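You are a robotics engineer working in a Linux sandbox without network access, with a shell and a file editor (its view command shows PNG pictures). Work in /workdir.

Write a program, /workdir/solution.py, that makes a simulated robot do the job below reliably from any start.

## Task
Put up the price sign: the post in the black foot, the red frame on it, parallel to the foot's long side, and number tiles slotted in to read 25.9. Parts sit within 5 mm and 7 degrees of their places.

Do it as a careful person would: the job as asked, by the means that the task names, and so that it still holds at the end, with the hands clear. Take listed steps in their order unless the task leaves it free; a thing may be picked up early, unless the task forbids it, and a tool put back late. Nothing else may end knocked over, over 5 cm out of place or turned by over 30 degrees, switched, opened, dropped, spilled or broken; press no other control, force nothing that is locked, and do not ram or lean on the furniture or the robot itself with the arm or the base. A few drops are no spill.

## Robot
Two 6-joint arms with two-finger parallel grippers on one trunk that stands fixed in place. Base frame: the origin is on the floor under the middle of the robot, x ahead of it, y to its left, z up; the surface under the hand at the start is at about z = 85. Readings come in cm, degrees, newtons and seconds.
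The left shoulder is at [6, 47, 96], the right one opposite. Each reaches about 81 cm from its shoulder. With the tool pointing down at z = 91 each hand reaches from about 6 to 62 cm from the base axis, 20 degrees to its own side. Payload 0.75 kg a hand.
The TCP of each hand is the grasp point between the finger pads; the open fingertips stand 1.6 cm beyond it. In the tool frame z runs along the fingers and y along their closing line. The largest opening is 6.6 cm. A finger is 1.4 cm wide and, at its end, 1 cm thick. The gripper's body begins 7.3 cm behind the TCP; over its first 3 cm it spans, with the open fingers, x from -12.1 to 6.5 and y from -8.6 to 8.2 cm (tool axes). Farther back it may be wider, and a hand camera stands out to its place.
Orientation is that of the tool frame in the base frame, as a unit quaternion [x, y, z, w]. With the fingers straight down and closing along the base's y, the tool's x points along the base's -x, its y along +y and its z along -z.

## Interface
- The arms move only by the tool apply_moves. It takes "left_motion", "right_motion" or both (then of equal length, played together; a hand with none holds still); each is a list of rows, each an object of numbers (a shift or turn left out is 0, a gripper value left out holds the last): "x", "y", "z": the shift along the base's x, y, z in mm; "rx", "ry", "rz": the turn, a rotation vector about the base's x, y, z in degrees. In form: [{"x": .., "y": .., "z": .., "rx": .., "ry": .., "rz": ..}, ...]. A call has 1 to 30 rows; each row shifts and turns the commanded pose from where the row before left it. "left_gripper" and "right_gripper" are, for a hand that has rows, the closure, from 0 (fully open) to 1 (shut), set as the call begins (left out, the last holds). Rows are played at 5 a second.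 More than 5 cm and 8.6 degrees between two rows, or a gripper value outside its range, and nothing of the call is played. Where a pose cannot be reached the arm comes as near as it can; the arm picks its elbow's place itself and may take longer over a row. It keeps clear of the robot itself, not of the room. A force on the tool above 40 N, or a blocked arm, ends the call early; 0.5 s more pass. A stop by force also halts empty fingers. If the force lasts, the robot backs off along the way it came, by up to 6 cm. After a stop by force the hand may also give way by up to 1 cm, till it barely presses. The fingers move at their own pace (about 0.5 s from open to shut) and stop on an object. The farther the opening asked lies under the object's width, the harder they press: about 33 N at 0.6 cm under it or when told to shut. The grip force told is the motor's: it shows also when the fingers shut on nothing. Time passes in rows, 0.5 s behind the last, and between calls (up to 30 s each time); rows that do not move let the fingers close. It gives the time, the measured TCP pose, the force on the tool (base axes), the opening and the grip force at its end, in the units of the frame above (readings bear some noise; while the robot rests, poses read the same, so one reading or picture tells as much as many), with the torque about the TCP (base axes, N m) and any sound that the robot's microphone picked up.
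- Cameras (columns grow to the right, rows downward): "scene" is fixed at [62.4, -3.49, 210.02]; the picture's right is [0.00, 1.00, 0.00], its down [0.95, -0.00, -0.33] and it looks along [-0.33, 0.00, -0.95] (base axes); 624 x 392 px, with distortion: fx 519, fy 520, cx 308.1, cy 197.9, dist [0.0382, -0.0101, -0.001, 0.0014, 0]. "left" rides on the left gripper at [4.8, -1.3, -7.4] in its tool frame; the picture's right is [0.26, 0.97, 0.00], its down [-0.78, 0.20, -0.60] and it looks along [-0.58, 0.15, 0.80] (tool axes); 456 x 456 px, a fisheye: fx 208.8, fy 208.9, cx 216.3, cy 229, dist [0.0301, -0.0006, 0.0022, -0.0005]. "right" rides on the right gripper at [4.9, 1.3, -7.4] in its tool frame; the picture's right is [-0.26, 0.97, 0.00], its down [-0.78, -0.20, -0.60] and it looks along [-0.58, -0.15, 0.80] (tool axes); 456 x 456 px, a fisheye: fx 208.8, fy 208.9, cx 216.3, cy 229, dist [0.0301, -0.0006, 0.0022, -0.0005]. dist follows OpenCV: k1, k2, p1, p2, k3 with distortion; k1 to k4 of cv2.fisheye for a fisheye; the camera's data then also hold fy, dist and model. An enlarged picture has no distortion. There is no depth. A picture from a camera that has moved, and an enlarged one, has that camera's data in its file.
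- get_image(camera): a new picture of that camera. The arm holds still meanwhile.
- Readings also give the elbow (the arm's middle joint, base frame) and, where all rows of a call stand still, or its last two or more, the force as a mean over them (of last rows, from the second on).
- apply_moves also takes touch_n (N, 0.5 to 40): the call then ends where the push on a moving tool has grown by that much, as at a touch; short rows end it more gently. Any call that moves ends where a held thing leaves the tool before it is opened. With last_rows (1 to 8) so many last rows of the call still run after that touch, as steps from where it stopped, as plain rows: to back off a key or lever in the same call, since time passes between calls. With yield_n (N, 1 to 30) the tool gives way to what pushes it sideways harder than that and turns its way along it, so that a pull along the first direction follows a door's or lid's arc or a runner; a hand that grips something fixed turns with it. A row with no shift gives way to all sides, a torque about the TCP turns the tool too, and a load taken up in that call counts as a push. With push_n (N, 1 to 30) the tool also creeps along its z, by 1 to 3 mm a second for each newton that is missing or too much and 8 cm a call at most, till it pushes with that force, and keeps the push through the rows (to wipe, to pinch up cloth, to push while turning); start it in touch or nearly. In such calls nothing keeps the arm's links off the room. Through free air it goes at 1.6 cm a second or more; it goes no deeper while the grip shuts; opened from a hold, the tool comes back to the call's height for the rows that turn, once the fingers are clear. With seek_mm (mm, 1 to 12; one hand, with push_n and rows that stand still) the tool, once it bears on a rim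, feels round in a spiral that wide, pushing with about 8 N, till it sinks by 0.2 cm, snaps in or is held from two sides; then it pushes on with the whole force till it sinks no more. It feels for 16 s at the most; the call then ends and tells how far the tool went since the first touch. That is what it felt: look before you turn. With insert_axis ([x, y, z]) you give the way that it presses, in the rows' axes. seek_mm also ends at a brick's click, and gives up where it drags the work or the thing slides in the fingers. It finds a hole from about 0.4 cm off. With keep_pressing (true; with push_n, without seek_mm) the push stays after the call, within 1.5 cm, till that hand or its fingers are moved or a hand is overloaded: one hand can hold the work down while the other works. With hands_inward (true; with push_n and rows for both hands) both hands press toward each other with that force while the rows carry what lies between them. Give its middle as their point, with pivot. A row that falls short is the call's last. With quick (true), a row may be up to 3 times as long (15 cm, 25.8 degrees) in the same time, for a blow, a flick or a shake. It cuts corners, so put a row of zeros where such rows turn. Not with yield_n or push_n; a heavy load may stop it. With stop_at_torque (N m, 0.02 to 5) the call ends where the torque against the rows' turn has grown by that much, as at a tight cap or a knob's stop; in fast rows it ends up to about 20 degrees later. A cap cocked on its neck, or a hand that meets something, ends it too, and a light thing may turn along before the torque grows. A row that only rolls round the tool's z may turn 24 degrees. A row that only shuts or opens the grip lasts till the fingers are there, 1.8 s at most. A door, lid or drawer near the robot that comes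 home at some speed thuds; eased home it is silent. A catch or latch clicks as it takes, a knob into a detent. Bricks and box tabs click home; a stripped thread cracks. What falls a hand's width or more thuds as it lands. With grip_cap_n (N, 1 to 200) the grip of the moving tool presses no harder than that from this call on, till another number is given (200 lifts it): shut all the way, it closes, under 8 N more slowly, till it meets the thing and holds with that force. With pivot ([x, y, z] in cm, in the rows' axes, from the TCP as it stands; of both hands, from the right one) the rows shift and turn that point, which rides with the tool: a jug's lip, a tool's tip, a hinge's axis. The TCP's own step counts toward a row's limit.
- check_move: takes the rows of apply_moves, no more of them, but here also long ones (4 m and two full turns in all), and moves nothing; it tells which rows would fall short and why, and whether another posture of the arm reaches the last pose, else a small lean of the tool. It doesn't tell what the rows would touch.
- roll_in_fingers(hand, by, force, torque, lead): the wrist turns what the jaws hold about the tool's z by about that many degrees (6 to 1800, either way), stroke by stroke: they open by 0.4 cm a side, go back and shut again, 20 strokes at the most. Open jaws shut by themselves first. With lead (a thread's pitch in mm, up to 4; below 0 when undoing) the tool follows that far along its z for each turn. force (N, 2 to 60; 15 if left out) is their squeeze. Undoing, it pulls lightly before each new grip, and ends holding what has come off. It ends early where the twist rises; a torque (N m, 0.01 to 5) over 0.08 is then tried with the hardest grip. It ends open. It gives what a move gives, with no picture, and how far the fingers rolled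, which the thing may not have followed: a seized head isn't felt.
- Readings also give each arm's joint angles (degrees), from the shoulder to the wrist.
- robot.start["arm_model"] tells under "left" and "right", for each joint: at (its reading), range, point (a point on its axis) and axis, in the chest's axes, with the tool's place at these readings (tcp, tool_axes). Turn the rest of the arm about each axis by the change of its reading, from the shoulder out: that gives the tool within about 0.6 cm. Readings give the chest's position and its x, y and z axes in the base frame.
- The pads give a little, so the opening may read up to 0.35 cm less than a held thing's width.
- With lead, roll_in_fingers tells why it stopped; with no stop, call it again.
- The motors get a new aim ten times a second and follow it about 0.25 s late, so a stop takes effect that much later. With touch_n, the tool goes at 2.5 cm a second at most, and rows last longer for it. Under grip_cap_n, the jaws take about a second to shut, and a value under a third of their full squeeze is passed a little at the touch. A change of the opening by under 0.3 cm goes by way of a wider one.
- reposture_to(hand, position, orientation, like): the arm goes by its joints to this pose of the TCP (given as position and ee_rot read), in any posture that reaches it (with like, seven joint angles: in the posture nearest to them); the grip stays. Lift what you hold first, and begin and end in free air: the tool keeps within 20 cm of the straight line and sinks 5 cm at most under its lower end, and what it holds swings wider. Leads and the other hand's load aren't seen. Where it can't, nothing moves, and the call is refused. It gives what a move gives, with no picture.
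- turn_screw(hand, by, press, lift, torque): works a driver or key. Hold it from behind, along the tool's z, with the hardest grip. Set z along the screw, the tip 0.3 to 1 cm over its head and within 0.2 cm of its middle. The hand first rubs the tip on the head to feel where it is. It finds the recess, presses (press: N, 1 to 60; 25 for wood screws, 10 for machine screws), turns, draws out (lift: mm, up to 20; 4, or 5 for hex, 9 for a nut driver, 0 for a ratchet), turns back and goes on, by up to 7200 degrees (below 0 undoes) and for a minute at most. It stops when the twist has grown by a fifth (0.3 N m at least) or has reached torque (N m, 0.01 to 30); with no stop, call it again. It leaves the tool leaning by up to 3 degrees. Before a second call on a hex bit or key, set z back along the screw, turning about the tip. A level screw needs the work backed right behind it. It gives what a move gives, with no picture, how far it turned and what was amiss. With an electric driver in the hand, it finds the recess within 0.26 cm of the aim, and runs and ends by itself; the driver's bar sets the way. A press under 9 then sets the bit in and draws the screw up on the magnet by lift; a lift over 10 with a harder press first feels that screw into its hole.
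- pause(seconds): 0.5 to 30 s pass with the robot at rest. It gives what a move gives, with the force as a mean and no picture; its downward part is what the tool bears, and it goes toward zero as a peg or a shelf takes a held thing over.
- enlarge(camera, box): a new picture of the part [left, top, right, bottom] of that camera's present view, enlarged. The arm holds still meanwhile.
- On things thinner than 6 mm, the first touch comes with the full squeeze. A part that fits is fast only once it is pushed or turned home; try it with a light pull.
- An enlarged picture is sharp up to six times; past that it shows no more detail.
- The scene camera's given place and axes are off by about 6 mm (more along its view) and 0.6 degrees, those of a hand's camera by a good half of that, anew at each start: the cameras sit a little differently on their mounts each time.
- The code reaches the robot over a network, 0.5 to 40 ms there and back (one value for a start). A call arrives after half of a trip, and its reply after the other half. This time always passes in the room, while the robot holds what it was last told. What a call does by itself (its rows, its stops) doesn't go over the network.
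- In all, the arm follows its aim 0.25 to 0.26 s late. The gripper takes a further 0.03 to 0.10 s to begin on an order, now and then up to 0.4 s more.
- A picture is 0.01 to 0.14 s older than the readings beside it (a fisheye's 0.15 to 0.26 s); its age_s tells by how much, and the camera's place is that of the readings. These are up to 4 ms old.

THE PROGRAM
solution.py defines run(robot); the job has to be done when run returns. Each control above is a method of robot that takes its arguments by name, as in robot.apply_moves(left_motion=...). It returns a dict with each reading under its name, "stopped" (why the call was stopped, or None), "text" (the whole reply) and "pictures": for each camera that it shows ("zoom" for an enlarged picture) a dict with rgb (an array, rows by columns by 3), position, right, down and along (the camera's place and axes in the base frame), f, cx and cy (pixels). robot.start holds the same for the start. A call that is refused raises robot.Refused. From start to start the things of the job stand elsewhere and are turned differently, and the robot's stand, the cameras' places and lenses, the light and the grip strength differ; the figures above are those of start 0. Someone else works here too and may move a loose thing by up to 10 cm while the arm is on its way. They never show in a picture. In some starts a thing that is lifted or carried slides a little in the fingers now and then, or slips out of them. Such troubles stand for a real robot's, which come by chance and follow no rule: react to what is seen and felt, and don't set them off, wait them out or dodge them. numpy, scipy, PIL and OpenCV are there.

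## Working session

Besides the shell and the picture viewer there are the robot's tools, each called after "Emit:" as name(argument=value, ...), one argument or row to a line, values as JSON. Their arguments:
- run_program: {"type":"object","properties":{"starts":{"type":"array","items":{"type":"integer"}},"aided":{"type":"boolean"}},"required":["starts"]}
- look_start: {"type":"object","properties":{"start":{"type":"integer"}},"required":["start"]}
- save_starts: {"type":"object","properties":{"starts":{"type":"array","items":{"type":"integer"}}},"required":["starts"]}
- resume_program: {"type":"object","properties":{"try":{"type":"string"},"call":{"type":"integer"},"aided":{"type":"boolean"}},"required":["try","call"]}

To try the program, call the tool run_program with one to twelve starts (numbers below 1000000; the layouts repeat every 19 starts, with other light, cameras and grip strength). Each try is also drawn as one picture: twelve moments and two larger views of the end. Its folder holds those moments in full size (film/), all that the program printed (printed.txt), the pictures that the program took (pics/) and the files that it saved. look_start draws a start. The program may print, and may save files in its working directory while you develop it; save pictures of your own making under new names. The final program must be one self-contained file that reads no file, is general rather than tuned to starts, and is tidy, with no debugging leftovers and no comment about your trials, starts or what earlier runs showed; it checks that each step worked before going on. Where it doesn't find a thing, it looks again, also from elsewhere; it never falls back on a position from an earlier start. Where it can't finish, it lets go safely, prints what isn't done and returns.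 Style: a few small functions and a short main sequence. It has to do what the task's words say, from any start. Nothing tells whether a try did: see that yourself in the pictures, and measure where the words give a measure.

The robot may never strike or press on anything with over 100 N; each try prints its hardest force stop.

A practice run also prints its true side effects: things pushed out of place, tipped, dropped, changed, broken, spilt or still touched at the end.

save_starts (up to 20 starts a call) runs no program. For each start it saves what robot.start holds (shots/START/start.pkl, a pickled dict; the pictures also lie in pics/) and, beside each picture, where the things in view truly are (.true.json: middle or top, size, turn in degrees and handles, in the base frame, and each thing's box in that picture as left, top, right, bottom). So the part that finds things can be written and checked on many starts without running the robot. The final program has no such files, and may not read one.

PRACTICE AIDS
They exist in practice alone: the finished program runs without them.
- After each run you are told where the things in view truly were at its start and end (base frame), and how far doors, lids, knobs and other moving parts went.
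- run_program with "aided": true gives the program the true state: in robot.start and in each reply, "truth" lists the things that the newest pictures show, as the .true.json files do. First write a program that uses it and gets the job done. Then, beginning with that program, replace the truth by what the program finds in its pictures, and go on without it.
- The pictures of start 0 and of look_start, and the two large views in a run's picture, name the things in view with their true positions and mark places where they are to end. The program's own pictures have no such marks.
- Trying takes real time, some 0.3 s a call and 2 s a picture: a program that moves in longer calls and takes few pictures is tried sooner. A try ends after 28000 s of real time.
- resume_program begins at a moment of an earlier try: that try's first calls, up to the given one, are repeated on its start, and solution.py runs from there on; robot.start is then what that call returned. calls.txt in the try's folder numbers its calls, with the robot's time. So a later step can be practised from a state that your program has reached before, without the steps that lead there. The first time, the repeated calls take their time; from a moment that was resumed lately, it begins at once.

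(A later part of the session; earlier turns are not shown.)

```bash
cd /workdir; cat src/c_vision.py src/d_arm.py
```

```text
# ---------------------------------------------------------------- fitting shapes to pictures

class Picture:
    """A picture with its lens; camera is the Body whose axes are the picture's right, down and along."""

    def __init__(self, data, camera):
        self.data, self.camera = data, camera
        self.rgb = np.asarray(data["rgb"])
        self.size = np.array(self.rgb.shape[1::-1])
        self.focal = np.array([data["f"], data.get("fy", data["f"])])
        self.centre = np.array([data["cx"], data["cy"]])

    def project(self, points):
        """Pixels of points that are given in the camera's axes."""
        model, k = self.data.get("model"), self.data.get("dist")
        if model == "fisheye":
            angle = np.arctan2(np.hypot(points[:, 0], points[:, 1]), points[:, 2])
            flat = unit(points[:, :2]) * (angle * np.polyval([*k[::-1], 1], angle ** 2))[:, None]
        else:
            flat = points[:, :2] / np.maximum(points[:, 2:], 1e-3)
            if model == "radial":
                r2 = np.minimum((flat ** 2).sum(axis=1, keepdims=True), 2.0)
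                skew = np.array([k[3], k[2]])
                flat = flat * (np.polyval([k[4], k[1], k[0], 1], r2) + 2 * (flat @ skew)[:, None]) + r2 * skew
        return flat * self.focal + self.centre

    def pixels(self, world_points):
        return self.project(apply(inverse(self.camera.world), np.atleast_2d(world_points)))

    def shows(self, pixels, margin=2):
        inside = ((pixels > margin) & (pixels < self.size - 1 - margin)).all(axis=1)
        if self.data.get("model") == "fisheye":
            inside &= np.linalg.norm(pixels - self.centre, axis=1) < 1.08 * self.focal[0] - margin
        return inside

    def shades(self, pixels, blur=0.0):
        """The logarithm of the colour at an array (rows, columns, 2) of pixels."""
        image = self.rgb.astype(np.float32)
        image = cv2.GaussianBlur(image, (0, 0), blur) if blur > 0.5 else image
        pixels = pixels.astype(np.float32)
        return np.log(8 + cv2.remap(image, pixels[..., 0], pixels[..., 1], cv2.INTER_LINEAR,
                                    borderMode=cv2.BORDER_REPLICATE))


def cast(camera, bodies, rays):
    """Distance, body number (-1 for none) and face normal where rays from the camera first hit."""
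    depth, which, normal = np.full(len(rays), np.inf), np.full(len(rays), -1), np.zeros((len(rays), 3))
    for number, body in enumerate(bodies):
        seen_from = inverse(body.world) @ camera.world
        eye, local = seen_from[:3, 3], rays @ seen_from[:3, :3].T
        for corners, planes in zip(body.shape.solids, body.shape.planes):
            middle = corners.mean(axis=0)
            near = np.flatnonzero(((middle - eye) ** 2).sum() - (local @ (middle - eye)) ** 2
                                  < ((corners - middle) ** 2).sum(axis=1).max())
            slope = local[near] @ planes[:, :3].T + 1e-12
            reach = -(planes[:, :3] @ eye + planes[:, 3]) / slope
            entries = np.where(slope < 0, reach, -np.inf)
            entry = entries.max(axis=1)
            hit = (entry > 0) & (entry < np.where(slope > 0, reach, np.inf).min(axis=1)) & (entry < depth[near])
            depth[near[hit]], which[near[hit]] = entry[hit], number
            normal[near[hit]] = planes[entries[hit].argmax(axis=1), :3]
    return depth, which, normal


class Edges:
    """The edge points of some bodies that a picture should show, given all bodies that may hide them."""

    def __init__(self, picture, bodies, hiding):
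        self.picture, self.bodies = picture, bodies
        view = inverse(picture.camera.world)
        parts = [self.candidates(number, view @ body.world) for number, body in enumerate(bodies)]
        owner, index, points, tangents = (np.concatenate(column) for column in zip(*parts))
        across = unit(np.cross(points, tangents))
        distance = np.linalg.norm(points, axis=1)
        rays, aside = unit(points), across * 0.7 / picture.focal[0]
        everything = bodies + [body for body in hiding if body not in bodies]
        depth, which, normal = (np.split(column, 3) for column in
                                cast(picture.camera, everything, unit(np.vstack([rays, rays - aside, rays + aside]))))
        crease = (normal[1] * normal[2]).sum(axis=1) < 0.95
        gap = np.abs(np.minimum(depth[1], 1e3) - np.minimum(depth[2], 1e3)) > 0.5
        inner = (crease | gap) & np.array([body.shape.creases for body in bodies])[owner]
        keep = ((depth[0] > distance - 0.03) & ((which[1] == owner) | (which[2] == owner))
                & ((which[1] != which[2]) | inner))
        colours = np.array([body.shape.colour for body in everything] + [np.zeros(3)])
        self.owner, self.index = owner[keep], index[keep]
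        self.contrast = (colours[which[2]] - colours[which[1]])[keep]
        self.outline = (which[1] != which[2])[keep]
        points, tangents, across = points[keep], tangents[keep], across[keep]
        self.start = picture.project(points)
        self.along = unit(picture.project(points + 0.01 * tangents) - self.start)
        self.normal = self.along[:, ::-1] * [-1, 1]
        self.normal *= np.sign(((picture.project(points + 0.01 * across) - self.start) * self.normal)
                               .sum(axis=1, keepdims=True))

    def candidates(self, number, pose):
        """A body's edge points within the picture, thinned to about one in six pixels of each edge."""
        shape = self.bodies[number].shape
        points = apply(pose, shape.points)
        pixels = self.picture.project(points)
        index = np.flatnonzero(self.picture.shows(pixels) & (points[:, 2] > 1))
        cell = (pixels[index] // 6) @ [1, 200] + 4e4 * (shape.a[index] * 1e3 + shape.b[index])
        index = index[np.unique(cell, return_index=True)[1]]
        return np.full(len(index), number), index, points[index], shape.tangents[index] @ pose[:3, :3].T

    def offsets(self):
        """How far the edges have moved along their normals since they were sampled, in pixels."""
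        view, points = inverse(self.picture.camera.world), np.zeros((len(self.owner), 3))
        for number, body in enumerate(self.bodies):
            own = self.owner == number
            points[own] = apply(view @ body.world, body.shape.points[self.index[own]])
        return ((self.picture.project(points) - self.start) * self.normal).sum(axis=1)

    def evidence(self, step):
        """For each point, how much the picture looks like its edge at the offsets step * STEPS, 0 to 1."""
        if not len(self.owner):
            return np.zeros((0, len(STEPS)))
        reach = step * np.arange(STEPS[0] - 2, STEPS[-1] + 3)
        line = self.start[:, None] + reach[:, None] * self.normal[:, None]
        shades = np.mean([self.picture.shades(line + k * self.along[:, None], 0.6 * step) for k in (-2, 0, 2)], axis=0)
        change = (shades[:, 4:] + shades[:, 3:-1] - shades[:, 1:-3] - shades[:, :-4]) / 2
        known = np.abs(self.contrast).sum(axis=1) > 0
        signed = np.maximum((change * self.contrast[:, None]).sum(axis=2), 0)
        plain = np.linalg.norm(change, axis=2) * np.where(self.outline | (step < 1), 1.0, 0.3)[:, None]
        strength = np.where(known[:, None], signed, plain)
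        visible = self.picture.shows(line[:, 2:-2].reshape(-1, 2), step).reshape(strength.shape)
        return visible * strength / (strength + 0.25)


STEPS = np.arange(-16, 17)


def nearest_peaks(evidence, expected, width):
    """The place (in steps) and strength of each row's best peak near its expected place."""
    inner = evidence[:, 1:-1]
    peak = (inner > evidence[:, :-2]) & (inner >= evidence[:, 2:])
    best = 1 + (peak * inner ** 2 * np.exp(-0.5 * ((STEPS[1:-1] - expected[:, None]) / width) ** 2)).argmax(axis=1)
    rows = np.arange(len(best))
    before, top, after = (evidence[rows, best + k] for k in (-1, 0, 1))
    fraction = np.clip(0.5 * (after - before) / (2 * top - before - after + 1e-9), -0.5, 0.5)
    return STEPS[best] + fraction, top * peak[rows, best - 1]


def best_guess(evidence, slopes, trials=3000):
    """The change (in units of the priors) that lays most edges on evidence, by narrowing random search."""
    random, centre = np.random.default_rng(0), np.zeros(slopes.shape[1])
    rows = random.permutation(len(slopes))[:400]
    table = np.pad(evidence[rows] ** 2, ((0, 0), (1, 1)))
    for spread in (1.3, 0.5, 0.2):
        guesses = np.vstack([centre, centre + spread * random.normal(size=(trials, len(centre)))])
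        columns = np.clip(np.rint(guesses @ slopes[rows].T).astype(int) - STEPS[0] + 1, 0, table.shape[1] - 1)
        score = table[np.arange(len(rows)), columns].mean(axis=1) - 0.002 * (guesses ** 2).sum(axis=1)
        centre = guesses[score.argmax()]
    return centre


def fit(pictures, bodies, free, hiding=(), search=True):
    """Move the free bodies till the edges of the given bodies lie on those in the pictures.

    free maps a body to the uncertainty of its pose: six spreads in its own axes, 0 for what is fixed.
    """
    anchors = {body: body.pose for body in free}
    spreads = np.concatenate([free[body] for body in free]).astype(float)
    active = np.flatnonzero(spreads)

    def place(state):
        vector = np.zeros(len(spreads))
        vector[active] = state * spreads[active]
        for body, part in zip(free, vector.reshape(-1, 6)):
            body.pose = anchors[body] @ from_vector(part)

    state, step = np.zeros(len(active)), None
    for level in range(6):
        edges = [Edges(picture, bodies, hiding) for picture in pictures]
        slopes = []
        for nudge in 0.01 * np.eye(len(active)):
            place(state + nudge)
            slopes.append(np.concatenate([edge.offsets() for edge in edges]) / 0.01)
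        slopes = np.array(slopes).T
        moving = np.linalg.norm(slopes, axis=1) > 1e-3
        if moving.sum() < 10:
            break
        slopes = slopes[moving]
        last = step is not None and step <= 0.5
        if step is None:
            step = np.clip(np.linalg.norm(slopes, axis=1).mean() / 5, 0.5, 9) if search else 0.7
        else:
            step = max(step / 2.5, 0.5)
        evidence, slopes = np.vstack([edge.evidence(step) for edge in edges])[moving], slopes / step
        change = best_guess(evidence, slopes) if search and level == 0 else np.zeros(len(active))
        for width in (3.0, 2.5, 2.0, 2.0):
            expected = slopes @ change
            found, strength = nearest_peaks(evidence, expected, width)
            weight = 0.5 * strength ** 2 / (1 + ((found - expected) / (0.6 * width)) ** 2) ** 2
            change = np.linalg.solve((slopes.T * weight) @ slopes + np.eye(len(active)),
                                     (slopes.T * weight) @ found - state)
        state = state + change
        place(state)
        if last:
            break
    place(state)


def agreement(pictures, bodies, hiding=()):
    """The share of the bodies' outlines that the pictures show where they are thought to be."""
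    hits = []
    for picture in pictures:
        edges = Edges(picture, bodies, hiding)
        found, strength = nearest_peaks(edges.evidence(0.6), np.zeros(len(edges.owner)), 3.0)
        hits += list(((np.abs(found) < 2.5) & (strength > 0.2))[edges.outline])
    return sum(hits) / max(len(hits), 20)


# ---------------------------------------------------------------- the arms

UPPER_ARM, FOREARM, WRIST_TO_TCP, FULL_OPENING = 30.58, 30.0, 20.0, 6.6
FRICTION = np.array([0.3, 0.65, 0.4, 0.2, 0.25, 0.3])  # degrees by which friction holds each joint back
EASE = (1, 0.8, 0.6, 0.42, 0.28, 0.17, 0.09, 0.04, 0.01, 0, 0)
TRAVEL_HEIGHT = 107.5


class Trouble(Exception):
    """A step did not work."""


def tool(heading, tilt):
    """Fingers down, raised by tilt towards the heading; the camera is on the side that they point away from."""
    return turn(z=heading) @ turn(y=180 - tilt)


def camera_pose(data):
    pose = shift(*data["position"])
    pose[:3, :3] = Rotation.from_matrix(np.array([data["right"], data["down"], data["along"]]).T).as_matrix()
    return pose


def zoom_box(picture, points):
    """The box of a whole picture whose enlargement shows the points."""
    local = apply(inverse(picture.camera.world), points)
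    flat = np.clip(local[:, :2] / np.maximum(local[:, 2:], 0.1), -1.7, 1.7)
    half = max(np.ptp(flat, axis=0).max() / 2, picture.size[0] / picture.focal[0] / 12)
    middle = (flat.min(axis=0) + flat.max(axis=0)) / 2
    pixels = picture.project(np.array([[*(middle + half * np.array(signs)), 1]
                                       for signs in itertools.product((-1, 1), (-1, 1))]))
    low = np.clip([pixels[:2, 0].max(), pixels[::2, 1].max()], 0, picture.size - 30)
    high = np.clip([pixels[2:, 0].min(), pixels[1::2, 1].min()], low + 30, picture.size)
    return [int(value) for value in (*low, *high)]


class Camera(Body):
    """A camera whose place, on its parent, can be corrected by fitting."""

    def __init__(self, robot, name, parent=None):
        super().__init__(name, pose=camera_pose(robot.start["pictures"][name]))
        self.ride_on(parent)
        self.robot, self.first = robot, Picture(robot.start["pictures"][name], self)

    def whole(self):
        return Picture(self.robot.get_image(camera=self.name)["pictures"][self.name], self)

    def zoom(self, points):
        return Picture(self.robot.enlarge(camera=self.name, box=zoom_box(self.first, points))["pictures"]["zoom"], self)


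class Arm:
    """reading is the tool as the motors tell it, hand the tool as the camera finds it, grip carries what is held."""

    def __init__(self, robot, side):
        self.robot, self.side = robot, side
        self.shoulder = np.array([6.0, 47.0 if side == "left" else -47.0, 96.0])
        self.reading = Body("reading")
        self.hand = Body("hand", PALM, self.reading)
        self.grip = Body("grip", None, self.hand)
        self.fingers = [Body("finger", FINGER, self.hand) for _ in range(2)]
        self.bodies, self.held = [self.hand, *self.fingers], None
        self.read(robot.start)
        self.command, self.way = self.reading.pose, np.zeros(6)
        self.camera = Camera(robot, side, self.hand)

    def read(self, reply):
        pose = shift(*reply[self.side + "_position"])
        pose[:3, :3] = Rotation.from_quat(reply[self.side + "_ee_rot"]).as_matrix()
        self.reading.pose, self.opening = pose, reply[self.side + "_gripper_width"]
        for finger, finger_pose in zip(self.fingers, finger_poses(self.opening)):
            finger.pose = finger_pose

    def wrist(self, poses):
        return poses[..., :3, 3] - WRIST_TO_TCP * poses[..., :3, 2] - self.shoulder

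    def joints(self, poses):
        """Swing, lean and elbow, then the wrist's roll, bend and spin, for one tool pose or many."""
        x, y, z = self.wrist(poses).T
        elbow = np.arccos(np.clip((x * x + y * y + z * z - UPPER_ARM ** 2 - FOREARM ** 2) / (2 * UPPER_ARM * FOREARM),
                                  -1, 1))
        lean = np.arctan2(np.hypot(x, y), z) - np.arctan2(FOREARM * np.sin(elbow), UPPER_ARM + FOREARM * np.cos(elbow))
        swing = np.arctan2(y, x)
        m = Rotation.from_euler("ZY", np.stack([swing, lean + elbow], -1)).inv().as_matrix() @ poses[..., :3, :3]
        return np.degrees(np.stack([swing, lean, elbow, np.arctan2(m[..., 1, 2], m[..., 0, 2]),
                                    np.arccos(np.clip(m[..., 2, 2], -1, 1)),
                                    np.arctan2(m[..., 2, 1], -m[..., 2, 0])], -1))

    def pose_at(self, joints):
        swing, lean, elbow, roll, bend, spin = joints
        return (shift(*self.shoulder) @ turn(z=swing) @ turn(y=lean) @ shift(z=UPPER_ARM) @ turn(y=elbow)
                @ shift(z=FOREARM) @ turn(z=roll) @ turn(y=bend) @ turn(z=spin) @ shift(z=WRIST_TO_TCP))

    def strain(self, poses):
        """0 for hand poses that are easy, 1 at the edge of what the arm does well."""
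        poses = poses @ inverse(self.hand.pose)
        span = np.linalg.norm(self.wrist(poses), axis=-1)
        swing, lean, _, roll, bend, spin = self.joints(poses).T
        return np.max([0 * span, (span - 50) / 9, (32 - span) / 10, (lean - 60) / 17, (35 - bend) / 20,
                       (bend - 100) / 20, (np.abs(roll) - 110) / 55, (np.abs(spin) - 130) / 35,
                       (np.abs(swing) - 75) / 20], axis=0)

    def play(self, poses, stride=4.0):
        """Lead the commanded pose through the poses and let the arm come to rest."""
        rows = []
        for pose in poses:
            step = np.r_[pose[:3, 3] - self.command[:3, 3], to_vector(pose @ inverse(self.command))[3:]]
            count = int(max(np.linalg.norm(step[:3]) / stride, np.linalg.norm(step[3:]) / 8)) + 1
            rows += [dict(zip(("x", "y", "z", "rx", "ry", "rz"), (step * [10, 10, 10, 1, 1, 1] / count).tolist()))] * count
            self.way = np.clip(self.way + wrap(self.joints(pose) - self.joints(self.command)) / FRICTION, -1, 1)
            self.command = pose
        rows += [{"x": 0.0}] * 2
        for first in range(0, len(rows), 30):
            reply = self.robot.apply_moves(**{self.side + "_motion": rows[first:first + 30]})
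            self.read(reply)
            if reply["stopped"]:
                self.command = self.reading.pose
                raise Trouble(f"the {self.side} arm stopped: {reply['stopped']}")

    def rest(self):
        self.read(self.robot.pause(seconds=0.5))

    def set_opening(self, opening):
        closure = float(np.clip(1 - opening / FULL_OPENING, 0, 1))
        self.read(self.robot.apply_moves(**{self.side + "_motion": [{"x": 0.0}] * 3, self.side + "_gripper": closure}))

    def raised(self, pose):
        """The hand pose lifted till it and its load clear everything, and drawn in as far as the reach asks."""
        bodies = self.bodies + ([self.held] if self.held else [])
        lowest = min(apply(pose @ inverse(self.hand.world) @ body.world, body.shape.corners)[:, 2].min()
                     for body in bodies)
        pose = shift(z=max(0.0, TRAVEL_HEIGHT - lowest)) @ pose
        wrist = self.wrist(pose @ inverse(self.hand.pose))
        excess = max(0.0, np.hypot(*wrist[:2]) - np.sqrt(max(58.5 ** 2 - wrist[2] ** 2, 400)))
        return shift(*(-excess * unit(wrist[:2]))) @ pose

    def travel(self, goal):
        """Bring the hand to the goal by a way that leads over everything."""
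        to_reading = inverse(self.hand.pose)
        start, end = (self.joints(self.raised(pose) @ to_reading) for pose in (self.hand.world, goal))
        way = [self.raised(self.pose_at(joints) @ self.hand.pose)
               for joints in np.linspace(start, end, int(np.abs(end - start).max() / 5) + 2)]
        self.play([pose @ to_reading for pose in way + [goal]])

    def lead(self, way):
        """By how much the joints' aims have to lead them once they move the given way."""
        return wrap(self.joints(self.command) - self.joints(self.reading.pose)) + (way - self.way) * FRICTION

    def come_down(self, goal, rise=1.0, within=0.2, tries=8):
        """Come down on a goal nearby from rise above it, again and again till it is met.

        Each joint takes a run-up the same way, so friction holds it back alike and a miss can be added to its aim.
        """
        goal = goal @ inverse(self.hand.pose)
        path = self.joints(np.array([shift(z=rise * part) @ goal for part in EASE]))
        way = np.where(wrap(path[-1] - path[0]) < 0, -1, 1)
        lead = self.lead(way)
        for _ in range(tries):
            self.slide(z=max(0.0, goal[2, 3] + rise - self.reading.pose[2, 3]), stride=1.0)
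            run_up = [path[0] - part * way * (2 * FRICTION + 0.4) for part in (1, 1, 0.6, 0.3)]
            self.play([self.pose_at(joints + lead) for joints in (*run_up, *path)], stride=2.0)
            if misfit(self.reading.pose, goal) < within:
                break
            lead += 0.8 * wrap(path[-1] - self.joints(self.reading.pose))

    def slide(self, x=0.0, y=0.0, z=0.0, stride=0.5):
        """Move the hand in a straight line; joints that turn back first take up their friction."""
        count = int(np.ceil(np.linalg.norm([x, y, z]) / stride))
        if not count:
            return
        path = self.joints(np.array([shift(*point) @ self.reading.pose
                                     for point in np.linspace([0, 0, 0], [x, y, z], count + 1)]))
        change = wrap(path[min(2, count)] - path[0])
        lead = self.lead(np.where(np.abs(change) > 0.1, np.sign(change), self.way))
        self.play([self.pose_at(joints + lead) for joints in path])


def finger_poses(opening):
    return [shift(x=0.3) @ turn(z=angle) @ shift(y=max(opening, 0.0) / 2) for angle in (0, 180)]


def misfit(pose, goal):
    """How far a pose is from a goal, in cm; height counts less, and a degree as 0.05 cm."""
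    return np.linalg.norm(np.r_[(pose - goal)[:3, 3] * [1, 1, 0.3], 0.05 * to_vector(inverse(goal) @ pose)[3:]])
```

```bash
cd /workdir; cat src/e_find.py src/f_bench.py
```

```text
# ---------------------------------------------------------------- finding parts on the bench

CELL = 0.4
AREA = np.stack(np.meshgrid(np.arange(10, 80, CELL), np.arange(-60, 55, CELL), indexing="ij"), -1)


def likeness(shades, colour):
    """How much logarithmic colours look red, yellow or black beside those of the bench, 0 to 1."""
    light = shades.sum(axis=-1)
    red, green, blue = np.moveaxis(shades - np.median(shades[light > np.median(light)], axis=0), -1, 0)
    if np.allclose(colour, RED):
        return np.clip((red - green - 0.2) / 0.4, 0, 1)
    if np.allclose(colour, YELLOW):
        return np.clip((2.5 * green - 1.5 * red - blue) / 0.6, 0, 1)
    return np.clip((blue - 2 * red - 0.3) / 0.6, 0, 1) * (red - green < 0.2)


def likely_pose(picture, root, bodies):
    """The best place on the bench for root, by the colours of the bodies that it carries."""
    layers = []
    for shape in (FOOT, FRAME, TILE):
        corners = np.array([apply(inverse(root.world) @ body.world, shape.corners)
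                            for body in bodies if body.shape is shape])
        if len(corners):
            height = BENCH + corners[..., 2].min() + {FOOT: 1.0, FRAME: 3.5, TILE: 5.0}[shape]
            pixels = picture.pixels(np.c_[AREA.reshape(-1, 2), np.full(AREA[..., 0].size, height)])
            layer = likeness(picture.shades(pixels.reshape(AREA.shape)), shape.colour)
            layers.append((cv2.GaussianBlur(layer, (0, 0), 0.8), corners))
    yaws = np.arange(0, 360, 4)
    scores = np.zeros((len(yaws), *AREA.shape[:2]))
    for score, yaw in zip(scores, yaws):
        for layer, corners in layers:
            inside = np.zeros((81, 81), np.uint8)
            for outline in np.rint(apply(turn(z=yaw), corners)[..., 1::-1] / CELL + 40).astype(np.int32):
                cv2.fillConvexPoly(inside, cv2.convexHull(outline), 1)
            ring = (cv2.distanceTransform(1 - inside, cv2.DIST_L2, 3) < 2 / CELL) & (inside == 0)
            score += cv2.filter2D(layer, -1, inside / inside.sum() - ring / ring.sum())
    turned, row, column = np.unravel_index(scores.argmax(), scores.shape)
    return shift(*AREA[row, column], BENCH) @ turn(z=yaws[turned])


DIGITS = {"2": "00 3c 7e 66 66 66 0e 0c 1c 38 30 70 7e 7e",  # rows of eight dots
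          "5": "00 7e 7e 60 60 7e 6e 06 06 66 66 7e 7e 3c",
          "9": "00 3c 7e 66 66 66 76 7e 36 06 66 76 7e 3c"}


def front_patch(picture, body, x, y, z, size):
    """The logarithmic colours on a rectangle of a body's front, as seen from the front."""
    xs, zs = np.meshgrid(np.linspace(*x, size[0]), np.linspace(*z[::-1], size[1]))
    pixels = picture.pixels(apply(body.world, np.c_[xs.ravel(), np.full(xs.size, y), zs.ravel()]))
    return picture.shades(pixels.reshape(*xs.shape, 2))


def resemblance(picture, tile, digit):
    """How well the front of a tile matches a digit, up to 1."""
    dots = np.unpackbits(np.frombuffer(bytes.fromhex(DIGITS[digit]), np.uint8)).reshape(-1, 8)
    pattern = cv2.resize(dots.astype(np.float32), (25, 42))
    ink = -front_patch(picture, tile, (-1.5, 1.5), -0.2, (1.8, 6.5), (31, 48))[..., :2].mean(axis=2)
    return cv2.matchTemplate(ink, pattern, cv2.TM_CCOEFF_NORMED).max()


def yen_share(picture, frame):
    """The share of yellow on the frame's panel for the currency sign."""
    red, green, blue = np.moveaxis(front_patch(picture, frame, (-8.4, -5.6), -0.55, (3.4, 7.2), (20, 28)), -1, 0)
    return np.mean((green - blue > 0.45) & (red - green < 0.45))


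# ---------------------------------------------------------------- what is known of the bench, and looking at it

HAND_ERROR = np.array([1.2, 1.2, 1.2, 3, 3, 4])
SLIP = np.array([0.4, 0.05, 0.4, 0.7, 4, 0.7])


class Bench:
    def __init__(self, robot):
        self.arms, self.scene = [Arm(robot, "left"), Arm(robot, "right")], Camera(robot, "scene")
        self.foot, self.frame, self.holder = Body("foot", FOOT), Body("frame", FRAME), Body("holder", HOLDER)
        self.post = Body("post", POST, self.holder, shift(*POST_POCKET, 0.6))
        self.tiles = [Body("tile", TILE, self.holder, shift(x, y, 0.6)) for x, y in POCKETS]
        self.parts = [self.foot, self.frame, self.holder, self.post, *self.tiles]
        self.bodies = self.parts + self.arms[0].bodies + self.arms[1].bodies
        self.surveyed = False

    def on(self, *bases):
        return [part for part in self.parts if part.rides_on(bases)]

    def other(self, arm):
        return self.arms[arm is self.arms[0]]


def corners_of(bodies, margin=0.0):
    corners = np.vstack([apply(body.world, body.shape.corners) for body in bodies])
    return around(corners, margin)


def around(points, margin):
    return (np.atleast_2d(points)[:, None] + margin * np.vstack([np.eye(3), -np.eye(3)])).reshape(-1, 3)


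def calibrate(arm):
    """Find how the hand's camera sits, by the fingers in its pictures."""
    pictures = [arm.camera.whole(), arm.camera.zoom(around(apply(arm.hand.world, [[0.3, -4, 0], [0.3, 4, 0]]), 1.8))]
    fit(pictures[:1], arm.fingers, {arm.camera: [0.3, 0.3, 0.3, 0.35, 0.35, 0.35]})
    fit(pictures, arm.fingers, {arm.camera: [0.1, 0.1, 0.1, 0.2, 0.2, 0.2]}, search=False)


def park(arm):
    goal = shift(25, arm.shoulder[1], 115) @ tool(0, 0)
    if misfit(arm.hand.world, goal) > 4:
        arm.travel(goal)


def survey(bench):
    """With the arms aside, find holder, foot and frame in the scene camera's pictures."""
    for arm in bench.arms:
        park(arm)
    whole = bench.scene.whole()
    for root in (bench.holder, bench.foot, bench.frame):
        if root.parent is None:
            bodies, last = bench.on(root), root.pose
            guess = root.pose = likely_pose(whole, root, bodies)
            close, found = [bench.scene.zoom(corners_of(bodies, 3))], []
            for pose in (guess, guess @ shift(x=3.8 * (root is bench.holder)) @ turn(z=180)):
                if not bench.surveyed or abs(yaw_of(inverse(last) @ pose)) <= 90:
                    root.pose = pose
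                    fit(close, bodies, {root: [1, 1, 0, 0, 0, 4], bench.scene: [0, 0, 1, 0, 0, 0]}, bench.parts)
                    found.append((agreement(close, [root], bench.parts), root.pose))
            share, root.pose = max(found, key=lambda pair: pair[0])
            if share < 0.35:
                root.pose = last
                raise Trouble(f"the {root.name} is not found")
    bench.surveyed = True


def look(bench, arm, base, focus):
    """Correct the arm's hand by what its camera shows of the base and the parts on it; gives the close picture."""
    arm.rest()
    bodies, pictures = bench.on(base), [arm.camera.whole()]
    before = arm.hand.pose
    fit(pictures, bodies, {arm.hand: HAND_ERROR}, bench.bodies)
    if agreement(pictures, bodies, bench.bodies) < 0.5:
        arm.hand.pose = before
        raise Trouble(f"the {base.name} is not where it was")
    pictures.append(arm.camera.zoom(focus))
    fit(pictures, bodies, {arm.hand: HAND_ERROR / 4}, bench.bodies, search=False)
    return pictures[-1]


def look_at_load(bench, arm, seat, wide):
    """Find with both hands' cameras how the held part lies to its seat."""
    watcher, part = bench.other(arm), arm.held
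    base = bench.on(seat.root)
    arm.rest()
    watcher.rest()
    own, other = arm.camera.whole(), watcher.camera.whole()
    error = HAND_ERROR * (1.0 if wide else 0.3)
    fit([other], base, {watcher.hand: error}, bench.bodies)
    fit([own], [part], {arm.grip: SLIP}, bench.bodies)
    fit([own, other], [*base, part, *arm.fingers], {arm.hand: error}, bench.bodies)
    focus = np.vstack([around(apply(seat.world, [0, 0, seat.depth]), 3.5), corners_of([part], 0.5)])
    pictures = [own, other, arm.camera.zoom(focus), watcher.camera.zoom(focus)]
    fit(pictures, [*base, part], {arm.hand: HAND_ERROR / 4, watcher.hand: HAND_ERROR / 4, arm.grip: SLIP / 2},
        bench.bodies, search=False)
    return pictures
```

```bash
cd /workdir; cat src/g_plan.py src/h_job.py hooks.py devlib.py build.sh
```

```text
# ---------------------------------------------------------------- choosing grasps, viewpoints and the foot's place

def pinches(spots, tilts):
    """Hand poses, in a part's axes, whose pads meet at the spots (x, z, heading)."""
    return np.array([shift(x, 0, z) @ tool(heading, tilt) @ shift(-0.3, 0, -0.9)
                     for x, z, heading in spots for tilt in tilts])


SIDES = (0, 90, 180, 270)
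GRASPS = {FOOT: (2.7, pinches([(0, 2.8, heading) for heading in SIDES], range(0, 50, 5))),
          POST: (1.6, pinches([(0, 9.6, heading) for heading in SIDES], range(20, 65, 5))),
          FRAME: (1.15, pinches([(x, 6.3, heading) for x in (-7.1, -1.1, 3.66, 8.2) for heading in (0, 180)],
                                range(0, 75, 5))),
          TILE: (0.4, pinches([(-0.6, 5.7, 0), (0.6, 5.7, 180)], range(10, 55, 5)))}


class Seat(Body):
    """Where a part belongs; it goes in by depth."""

    def __init__(self, parent, pose, depth):
        super().__init__("seat", None, parent, pose)
        self.depth = depth


def hand_at(pose, opening):
    palm = Body("hand", PALM, pose=pose)
    return [palm] + [Body("finger", FINGER, palm, finger) for finger in finger_poses(opening)]


def fits(bench, part, pose, grasp):
    """Whether there is room for a hand that holds the part at that pose."""
    palm, *fingers = hand_at(pose @ grasp, GRASPS[part.shape][0] + 1.5)
    others = [other for other in bench.parts if not other.rides_on([part])]
    return (corners_of([palm])[:, 2].min() > BENCH + 3
            and all(gap_between(palm, other) > 0.35 for other in [*others, Body("part", part.shape, pose=pose)])
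            and all(gap_between(finger, other) > 0.05 for finger in fingers for other in others))


def free_grasps(bench, part):
    return np.array([grasp for grasp in GRASPS[part.shape][1] if fits(bench, part, part.world, grasp)]).reshape(-1, 4, 4)


def efforts(bench, part, grasps, goal, depth):
    """For each arm and grasp, how hard it is to take the part up and to bring it to the goal."""
    stations = np.array([part.world, shift(z=4) @ part.world, goal, shift(z=depth + 2) @ goal])
    poses = (stations[:, None] @ grasps).reshape(-1, 4, 4)
    tilts = np.degrees(np.arccos(-grasps[:, 2, 2]))
    price = 0.004 * np.abs(tilts - 30) + 0.02 * np.abs(grasps[:, 0, 3])
    return np.array([np.maximum(arm.strain(poses).reshape(4, -1).max(axis=0), 0.3) + price for arm in bench.arms])


def choose_grasp(bench, part, seats):
    """The easiest arm, grasp and seat with room for the hand."""
    grasps = free_grasps(bench, part)
    if len(grasps):
        table = np.array([efforts(bench, part, grasps, seat.world, seat.depth) for seat in seats])
        for seat, arm, grasp in zip(*np.unravel_index(np.argsort(table, axis=None), table.shape)):
            if table[seat, arm, grasp] < 1.35 and fits(bench, part, seats[seat].world, grasps[grasp]):
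                return bench.arms[arm], grasps[grasp], seats[seat]
    raise Trouble(f"no hand can bring the {part.name} to its place")


def go_and_see(bench, arms, point, headings, tilts):
    """Bring a hand to look at the point, about along one of the headings, clear of the parts and the other hand."""
    options = []
    for heading, aside, tilt in itertools.product(headings, range(-50, 51, 10), tilts):
        pose = shift(*point) @ tool(heading + aside, tilt) @ shift(z=-16)
        options += [(arm.strain(pose) + (aside / 50) ** 2, arm, pose) for arm in arms]
    for _, arm, pose in sorted(options, key=lambda option: option[0]):
        hand = hand_at(pose, FULL_OPENING)
        if (corners_of(hand)[:, 2].min() > BENCH + 12 and
                all(gap_between(a, b) > 4 for a in hand for b in bench.parts + bench.other(arm).bodies)):
            arm.set_opening(FULL_OPENING)
            arm.travel(pose)
            return arm
    raise Trouble("there is no place to look from")


# ---------------------------------------------------------------- the job

def read_tiles(bench):
    """The tiles that bear the price's digits."""
    holder = bench.holder
    arm = go_and_see(bench, bench.arms, apply(holder.world, [1.9, 0, 5]), [yaw_of(holder.world) + 90], [35])
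    picture = look(bench, arm, holder, corners_of(bench.tiles, 1))
    scores = np.array([[resemblance(picture, tile, digit) for tile in bench.tiles] for digit in PRICE])
    park(arm)
    if scores.max(axis=1).min() < 0.75 or len(set(scores.argmax(axis=1))) < len(PRICE):
        raise Trouble("the digits cannot be read")
    return [bench.tiles[index] for index in scores.argmax(axis=1)]


def find_front(bench):
    """Tell the frame's front, which bears the yellow currency sign, from its back."""
    frame = bench.frame
    yaw = yaw_of(frame.world)
    arm = go_and_see(bench, bench.arms, apply(frame.world, [0, 0, 4]), [yaw + 90, yaw - 90], [35, 45])
    if apply(inverse(frame.world), arm.camera.world[:3, 3])[1] > 0:
        frame.pose = frame.pose @ turn(z=180)
    picture = look(bench, arm, frame, corners_of([frame], 1))
    if yen_share(picture, frame) < 0.08:
        frame.pose = frame.pose @ turn(z=180)
    park(arm)


def pick(bench, arm, part, grasp):
    width = GRASPS[part.shape][0]
    park(bench.other(arm))
    arm.set_opening(width + 2.2)
    focus = around((part.world @ grasp)[:3, 3] - [0, 0, 2], 4.5)
    arm.travel(shift(z=4) @ part.world @ grasp @ shift(z=-8))
    look(bench, arm, part.root, focus)
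    arm.come_down(shift(z=3.5) @ part.world @ grasp, within=0.5)
    look(bench, arm, part.root, focus)
    arm.come_down(part.world @ grasp, rise=3)
    arm.set_opening(0)
    if abs(arm.opening - width + 0.1) > 0.3:
        raise Trouble(f"the fingers missed the {part.name}")
    shifted = to_vector(inverse(arm.hand.world) @ part.world @ grasp) * [1, 0, 1, 0, 1, 0]
    arm.grip.pose, arm.held = from_vector(shifted), part
    part.parent, part.pose = arm.grip, inverse(grasp)


def place(bench, arm, seat):
    part = arm.held

    def hand_for(height):
        return seat.world @ shift(z=height) @ inverse(part.world) @ arm.hand.world

    arm.travel(arm.raised(hand_for(seat.depth + 2)))
    heading = bearing(hand_for(0)[:3, 1]) - 90
    go_and_see(bench, [bench.other(arm)], apply(seat.world, [0, 0, seat.depth + 2]), [heading + 90, heading - 90], [45, 60])
    look_at_load(bench, arm, seat, wide=True)
    arm.come_down(hand_for(seat.depth + 2.5), within=0.4)
    look_at_load(bench, arm, seat, wide=False)
    for _ in range(3):
        arm.come_down(hand_for(seat.depth + 0.5), rise=2, within=0.1)
        look_at_load(bench, arm, seat, wide=False)
        if misfit(part.world, seat.world @ shift(z=seat.depth + 0.5)) < 0.14:
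            break
    while (left := (inverse(seat.world) @ part.world)[2, 3]) > 0.1:
        step = min(left + 0.2, 1.3)
        arm.slide(z=-step, stride=0.25)
        dev_step(arm, seat)
        if (inverse(seat.world) @ part.world)[2, 3] > left - step + 0.45:
            break
    look_at_load(bench, arm, seat, wide=False)
    arm.set_opening(GRASPS[part.shape][0] + 1.5)
    arm.held, part.parent, part.pose = None, seat.parent, seat.pose
    arm.slide(z=3.5)


def transfer(bench, part, seats):
    arm, grasp, seat = choose_grasp(bench, part, seats)
    pick(bench, arm, part, grasp)
    arm.slide(z=3.5)
    place(bench, arm, seat)


PRICE = "259"


def run(robot):
    bench = Bench(robot)
    for arm in bench.arms:
        calibrate(arm)
    survey(bench)
    tiles = read_tiles(bench)
    find_front(bench)
    transfer(bench, bench.post, [Seat(bench.foot, shift(z=1.2) @ turn(z=side), 2.6) for side in SIDES])
    facing = turn(z=180 - yaw_of(bench.post.pose))
    transfer(bench, bench.frame, [Seat(bench.post, facing @ shift(z=8.7), 2.3)])
    for tile, x in zip(tiles, SLOTS):
        transfer(bench, tile, [Seat(bench.frame, shift(x, 0, 3), 4.7)])
    for arm in bench.arms:
        park(arm)


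# ======== development hooks
import pickle, time as _time
np.set_printoptions(precision=2, suppress=True, linewidth=200, floatmode='fixed')
_log = open('log.txt', 'w')
_state = dict(n=0, truth={}, calls=0, t=0, reply=None)
def _p(*a): print(f"[{_state['calls']} {_state['t']:.0f}s]", *a, file=_log, flush=True)
def _overlay(pic, bodies, hiding=(), scale=2, gamma=0.7):
    im = (255 * (pic.rgb[..., ::-1] / 255.) ** gamma).astype(np.uint8)
    im = cv2.resize(im, None, fx=scale, fy=scale, interpolation=cv2.INTER_CUBIC)
    e = Edges(pic, list(bodies), hiding)
    found, st = nearest_peaks(e.evidence(0.6), np.zeros(len(e.owner)), 3.0)
    for p, f, s in zip(e.start, found, st):
        cv2.circle(im, tuple(np.rint(((p + 0.5) * scale - 0.5) * 16).astype(int)), 16, (0, 255, 0) if abs(f) < 2.5 and s > 0.2 else (255, 0, 255), -1, cv2.LINE_AA, 4)
    return im
def _save(tag, pics, bodies, hiding):
    _state['n'] += 1
    ims = [_overlay(p, bodies, hiding, 1.5) for p in pics]
    h = max(i.shape[0] for i in ims); ims = [np.pad(i, ((0, h - i.shape[0]), (0, 0), (0, 0))) for i in ims]
    im = np.hstack(ims) if len(ims) != 4 else np.vstack([np.hstack(ims[:2]), np.hstack(ims[2:])])
    cv2.imwrite('o%02d_%s.jpg' % (_state['n'], tag), im); return 'o%02d' % _state['n']
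class _Robot:
    def __init__(s, r): s.r = r; s.start = r.start; s.Refused = r.Refused
    def __getattr__(s, name):
        def call(**k):
            reply = getattr(s.r, name)(**k); _state['calls'] += 1; _state['t'] = reply.get('t', _state['t'])
            if 'left_force' in reply: _state['reply'] = reply
            for t in reply.get('truth') or []: _state['truth'][t['name']] = t
            if reply.get('stopped'): _p('STOPPED', reply['stopped'])
            if reply.get('sound') or reply.get('sounds'): _p('SOUND', reply.get('sound'), reply.get('sounds'))
            elif any(w in reply.get('text', '') for w in ('click', 'thud', 'sound')): _p('TEXT', [l for l in reply['text'].split('\n') if any(w in l for w in ('click', 'thud', 'sound'))])
            return reply
        return call
_NAMES = {'foot': 'sign foot', 'post': 'sign post', 'frame': 'price frame', 'holder': 'tile holder'}
def _tname(bench, b):
    return _NAMES.get(b.name) or 'number %s tile' % ['eight', 'one', 'two', 'five', 'four', 'nine'][bench.tiles.index(b)]
def _true_rel(bench, a, b):
    """true middle of a relative to true middle of b (b's axes), minus the estimate"""
    T = _state['truth']; ta, tb = T.get(_tname(bench, a)), T.get(_tname(bench, b))
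    if not ta or not tb: return ''
    mid = lambda x: apply(x.world, [0, 0, x.shape.corners[:, 2].max() / 2])
    d = (np.array(ta['centre']) - tb['centre']) - (mid(a) - mid(b))
    return f"true-est {d @ b.world[:3, :3]} yaw {wrap(ta['yaw'] - tb['yaw'] - yaw_of(a.world) + yaw_of(b.world) + 45) % 90 - 45:.0f} tilts {ta.get('tilt')} {tb.get('tilt')}"
_fit, _pics = fit, []
def fit(pictures, *a, **k):
    _pics[:] = pictures; return _fit(pictures, *a, **k)
_look = look
def look(bench, arm, base, *a, **k):
    try: return _look(bench, arm, base, *a, **k)
    finally:
        _p('look', arm.side, base.name, _save(base.name, _pics, bench.on(base) + arm.fingers, bench.bodies), 'hand', to_vector(arm.hand.pose), ['%.2f' % agreement([p], bench.on(base), bench.bodies) for p in _pics])
_load = look_at_load
def look_at_load(bench, arm, seat, *a, **k):
    try: return _load(bench, arm, seat, *a, **k)
    finally:
        part = arm.held; base = bench.on(seat.root)
        _p('load', part.name, _save(part.name, _pics, base + [part] + arm.fingers, bench.bodies), 'off', to_vector(inverse(seat.world @ shift(z=seat.depth)) @ part.world), 'grip', to_vector(arm.grip.pose), _true_rel(bench, part, seat.parent))
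        _p('     hands', to_vector(arm.hand.pose), to_vector(bench.other(arm).hand.pose), ' '.join('%.2f/%.2f' % (agreement([p], base, bench.bodies), agreement([p], [part], bench.bodies)) for p in _pics))
def dev_step(arm, seat):
    _p('  step', to_vector(inverse(seat.world) @ arm.held.world), 'F', _state['reply'][arm.side + '_force'])
_choose = choose_grasp
def choose_grasp(bench, part, seats):
    arm, g, seat = _choose(bench, part, seats)
    _p('GRASP', part.name, arm.side, apply(g, [0.3, 0, 0.9]), 'heading %.0f tilt %.0f' % (bearing(g[:3, 1]) - 90, np.degrees(np.arccos(-g[2, 2]))), 'effort %.2f' % efforts(bench, part, g[None], seat.world, seat.depth)[bench.arms.index(arm), 0])
    return arm, g, seat
_down = Arm.come_down
def _come_down(s, goal, *a, **k):
    n = _state['calls']; _down(s, goal, *a, **k); _p('  down', s.side, 'calls', _state['calls'] - n, (s.hand.world - goal)[:3, 3], '%.2f' % misfit(s.hand.world, goal))
Arm.come_down = _come_down
_open = Arm.set_opening
def _set_opening(s, o, *a, **k):
    _open(s, o, *a, **k)
    if o < 6: _p('  opening', s.side, '%.2f ->' % o, s.opening)
Arm.set_opening = _set_opening
_cal = calibrate
def calibrate(arm):
    m = arm.camera.pose; _cal(arm); _p('mount', arm.side, to_vector(inverse(m) @ arm.camera.pose), ['%.2f' % agreement([p], arm.fingers) for p in _pics], _save('cal', _pics, arm.fingers, []))
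_run = run
def run(robot):
    try: _run(_Robot(robot))
    except Trouble as e: _p('TROUBLE', e); print('TROUBLE', e)
import json,glob,pickle,sys,time,os
exec(''.join(open(f).read() for f in sorted(glob.glob('/workdir/src/[a-y]_*.py'))))
np.set_printoptions(precision=2,suppress=True,linewidth=170)
from mont import mont
def loadpic(path):
    d=json.load(open(path+'.json')); d['rgb']=cv2.imread(path+'.png')[...,::-1].copy(); return d
def truth(i):
    t={x['name']:x for x in json.load(open(f'/workdir/shots/{i}/pics/000_scene.true.json'))['things']}
    return {n:shift(*x['centre'][:2],x['foot_top_z'][0])@turn(z=x['yaw']) for n,x in t.items() if 'yaw' in x and 'foot_top_z' in x}
def overlay(pic,bodies,hiding=(),scale=2,gamma=0.6):
    im=(255*(pic.rgb[...,::-1]/255.)**gamma).astype(np.uint8)
    im=cv2.resize(im,None,fx=scale,fy=scale,interpolation=cv2.INTER_CUBIC)
    e=Edges(pic,list(bodies),hiding)
    found,st=nearest_peaks(e.evidence(0.6),np.zeros(len(e.owner)),3.0)
    for p,f,s in zip(e.start,found,st):
        c=(0,255,0) if abs(f)<2.5 and s>0.2 else (255,0,255)
        cv2.circle(im,tuple(np.rint(((p+0.5)*scale-0.5)*16).astype(int)),14,c,-1,cv2.LINE_AA,4)
    return im
SHOTS=[*range(19),19,20,33,35,38,57,1000,1001]
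#!/bin/sh
cd /workdir; cat src/[a-y]_*.py $@ > solution.py; python -m py_compile solution.py
```

```bash
cd /workdir; cat collect.py; cat t4.py; cat t_plan2.py; ls tmp | head -50; cat shots/0/pics/000_scene.true.json | head -120
```

```text
def run(robot):
    import pickle
    bench=Bench(robot); rng=np.random.default_rng(2)
    for arm in bench.arms: calibrate(arm)
    survey(bench); out=[]
    for arm in bench.arms:
        n=0
        while n<14:
            part=bench.parts[rng.integers(3)]
            pose=shift(*(part.world[:3,3]+[0,0,rng.uniform(4,14)]))@tool(rng.uniform(-180,180),rng.uniform(10,55))@shift(z=-rng.uniform(6,16))
            if arm.strain(pose)>0.85 or corners_of(hand_at(pose,6.6))[:,2].min()<100.5: continue
            arm.travel(pose); arm.rest(); n+=1
            out.append(dict(side=arm.side,reading=arm.reading.pose,mount=arm.camera.pose,pic=arm.camera.whole().data,q=arm.joints(arm.reading.pose),way=arm.way,base=part.name))
        park(arm)
    pickle.dump(dict(views=out,poses={p.name:p.pose for p in bench.parts[:3]},truth=robot.get_image(camera='scene').get('truth')),open('d.pkl','wb'))
def run0(robot): pass
from devlib import *
class FakeArm(Arm):
    def __init__(s,side):
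        s.side=side; s.shoulder=np.array([6.0, 47.0 if side == "left" else -47.0, 96.0]); s.hand=Body('hand',PALM)
def world(st,true=True):
    D=pickle.load(open(f'runs/016_start{st}/d.pkl','rb')); T=truth(st)
    foot,frame,holder=[Body(n,s,pose=D['poses'][n]) for n,s in (('foot',FOOT),('frame',FRAME),('holder',HOLDER))]
    tiles=[Body('t',TILE,holder,shift(x,y,0.6)) for x,y in POCKETS]; post=Body('p',POST,holder,shift(*POST_POCKET,0.6))
    if abs(yaw_of(inverse(T['price frame'])@frame.pose))>90: frame.pose=frame.pose@turn(z=180); print('flipped frame')
    off=np.mean([(T[n]-b.world)[:3,3] for n,b in (('sign foot',foot),('price frame',frame),('sign post',post))],axis=0)
    if true:
        for b in (foot,frame,holder): b.pose=shift(*off)@b.pose
    return D,[foot,frame,holder,post,*tiles],off
if __name__=='__main__':
  for st in (3,7):
    D,parts,off=world(st); print('offset',off); res=[]; last={}
    for v in D['views']:
        rd=Body('r',pose=v['reading']); hand=Body('hand',PALM,rd); cam=Body('c',None,hand,v['mount'])
        fing=[Body('f',FINGER,hand,p) for p in finger_poses(6.6)]; pic=[Picture(v['pic'],cam)]
        best=(0,)
        for start in (last.get(v['side'],np.eye(4)),np.eye(4),turn(z=-7),turn(z=7)):
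            hand.pose=start
            fit(pic,parts,{hand:[1,1,1,3,3,3]},fing); fit(pic,parts,{hand:[.5,.5,.5,2,2,2]},fing); a=agreement(pic,parts,fing)
            if a>best[0]: best=(a,hand.pose)
            if a>0.8: break
        if best[0]>0.7: last[v['side']]=best[1]
        print(v['side'][0],v['base'][:4],'%.2f'%best[0],to_vector(best[1]),v['q'].round(),v['way'].round()); res.append((v,*best))
    pickle.dump(res,open(f'tmp/res{st}.pkl','wb'))
from t_plan import *
ARMS=[FakeArm('left'),FakeArm('right')]
def G(spec): return np.array([pinch(x,y,z,h,t) for x,y,z,h,tm in spec for t in range(0,tm+1,5)]),[(x,h,t) for x,y,z,h,tm in spec for t in range(0,tm+1,5)]
GT={'2':G([(0.8,0,5.7,180,50),(-0.8,0,5.7,0,40)]),'5':G([(0.8,0,5.7,180,40),(-0.8,0,5.7,0,50)]),'9':G([(0.8,0,5.7,180,60),(-0.8,0,5.7,0,40)])}
GF=G([(-7.1,0,6.3,0,70),(-7.1,0,6.3,180,35),(-1.1,0,6.3,0,45),(-1.1,0,6.3,180,35),(3.66,0,6.3,0,35),(3.66,0,6.3,180,60),(8.3,0,6.3,180,70)])
GP=G([(0,0,9.6,h,70) for h in (0,90,180,270)])
def best(g,start,seats,up0,up1):
    b=(9,)
    for a in ARMS:
        s0=np.maximum(a.strain(start@g[0]),a.strain(shift(z=up0)@start@g[0]))
        for seat in seats:
            s=np.max([s0,a.strain(seat@g[0]),a.strain(shift(z=up1)@seat@g[0])],axis=0); k=s.argmin()
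            if s[k]<b[0]: b=(round(float(s[k]),2),a.side[0],*g[1][k])
    return b
def cost(T,foot):
    fr=foot@shift(z=9.9)
    t=[best(GT[d],T[f'number {n} tile'],[fr@shift(x,0,3)],4,6) for d,n,x in zip('259',('two','five','nine'),SLOTS)]
    return max(t),best(GF,T['price frame'],[fr],4,4),best(GF,T['price frame']@turn(z=180),[fr],4,4)
if __name__=='__main__':
  for i in range(19):
    T=truth(i); f=T['sign foot']
    print(i,'post',best(GP,T['sign post'],[f@shift(z=1.2)@turn(z=a) for a in (0,90,180,270)],4,5))
    for face in (0,180):
        print('   ',face,*cost(T,f@turn(z=face)),end='')
        d=unit(np.array([6,-47])-f[:2,3]); c=[]
        for mv in ((0,0),4.5*d,(-4.5,0)):
            for a in (-28,-14,0,14,28):
                t,fr,fl=cost(T,shift(*mv)@f@turn(z=face+a)); c.append((max(t[0],fr[0]),max(t[0],fl[0]),tuple(np.round(mv).astype(int).tolist()),a))
        print('  || moved',min(c)[::2],min(c)[3],'flip',min(x[1] for x in c))
a.png
b.png
c.png
faces.pkl
fp.pkl
m.png
res3.pkl
res7.pkl
scenes0.png
scenes12.png
scenes18.png
scenes6.png
t.py
{"time_s": 0.0, "things": [{"name": "sign foot", "centre": [33.4, 2.4, 86.9], "size": [13.0, 10.0, 3.8], "yaw": 90.0, "tilt": 0, "foot_top_z": [85.0, 88.8], "box": [307, 234, 361, 275]}, {"name": "sign post", "centre": [31.7, -12.1, 91.1], "size": [1.6, 1.6, 11.0], "yaw": -72.0, "tilt": 0, "foot_top_z": [85.6, 96.6], "box": [268, 232, 278, 250]}, {"name": "price frame", "centre": [36.3, 19.0, 88.8], "size": [17.6, 2.4, 7.7], "yaw": 3.0, "tilt": 0, "foot_top_z": [85.0, 92.7], "box": [394, 227, 416, 304]}, {"name": "number two tile", "centre": [34.5, -30.1, 88.9], "size": [4.0, 0.4, 6.6], "yaw": -72.0, "tilt": 0, "foot_top_z": [85.6, 92.2], "box": [186, 250, 207, 261]}, {"name": "number five tile", "centre": [36.0, -16.6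, 88.9], "size": [4.0, 0.4, 6.6], "yaw": -72.0, "tilt": 0, "foot_top_z": [85.6, 92.2], "box": [244, 256, 264, 267]}, {"name": "number nine tile", "centre": [39.8, -28.4, 88.9], "size": [4.0, 0.4, 6.6], "yaw": -72.0, "tilt": 0, "foot_top_z": [85.6, 92.2], "box": [192, 272, 213, 284]}, {"name": "number eight tile", "centre": [30.7, -18.3, 88.9], "size": [4.0, 0.4, 6.6], "yaw": -72.0, "tilt": 0, "foot_top_z": [85.6, 92.2], "box": [238, 233, 257, 246]}, {"name": "number one tile", "centre": [32.6, -24.2, 88.9], "size": [4.0, 0.4, 6.6], "yaw": -72.0, "tilt": 0, "foot_top_z": [85.6, 92.2], "box": [212, 241, 232, 254]}, {"name": "number four tile", "centre": [37.9, -22.5, 88.9], "size": [4.0, 0.4, 6.6], "yaw": -72.0, "tilt": 0, "foot_top_z": [85.6, 92.2], "box": [219, 264, 239, 275]}, {"name": "tile holder", "centre": [34.7, -21.5, 86.2], "size": [23.6, 9.2, 2.4], "yaw": -72.0, "tilt": 0, "foot_top_z": [85.0, 87.4], "box": [184, 229, 288, 293]}, {"name": "power switch", "centre": [52.7, 20.5, 90.0], "handles": [[52.7, 20.4, 90.4]], "moves": "turns", "axis": [1.0, 0.0, 0.0], "pivot": [52.7, 20.5, 89.8], "now": 10.0, "shut_open": [-10.0, 10.0], "box": [411, 331, 425, 340]}, {"name": "clear key", "centre": [57.5, 18.0, 89.9], "handles": [[57.5, 18.0, 90.2]], "moves": "slides", "axis": [0.0, 0.0, -1.0], "now": -0.0, "shut_open": [0.0, 0.3], "box": [400, 353, 416, 363]}, {"name": "print key", "centre": [57.5, 23.0, 89.9], "handles": [[57.5, 23.0, 90.2]], "moves": "slides", "axis": [0.0, 0.0, -1.0], "now": -0.0, "shut_open": [0.0, 0.3], "box": [422, 353, 439, 363]}, {"name": "price station", "centre": [66.5, 11.5, 95.7], "size": [30.0, 33.0, 21.5], "yaw": -90.0, "tilt": 0, "foot_top_z": [85.0, 106.5], "box": [310, 323, 449, 396]}, {"name": "left bench drawer", "centre": [42.2, -21.2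, 69.1], "handles": [[22.3, -21.2, 73.0]], "moves": "slides", "axis": [-1.0, 0.0, 0.0], "now": 0.0, "shut_open": [0.0, 38.0]}, {"name": "right-foot cream plush mule", "centre": [67.0, -17.6, 88.8], "size": [11.0, 27.3, 7.5], "yaw": -87.0, "tilt": 0, "foot_top_z": [85.0, 92.5], "box": [221, 339, 271, 396]}]}
```

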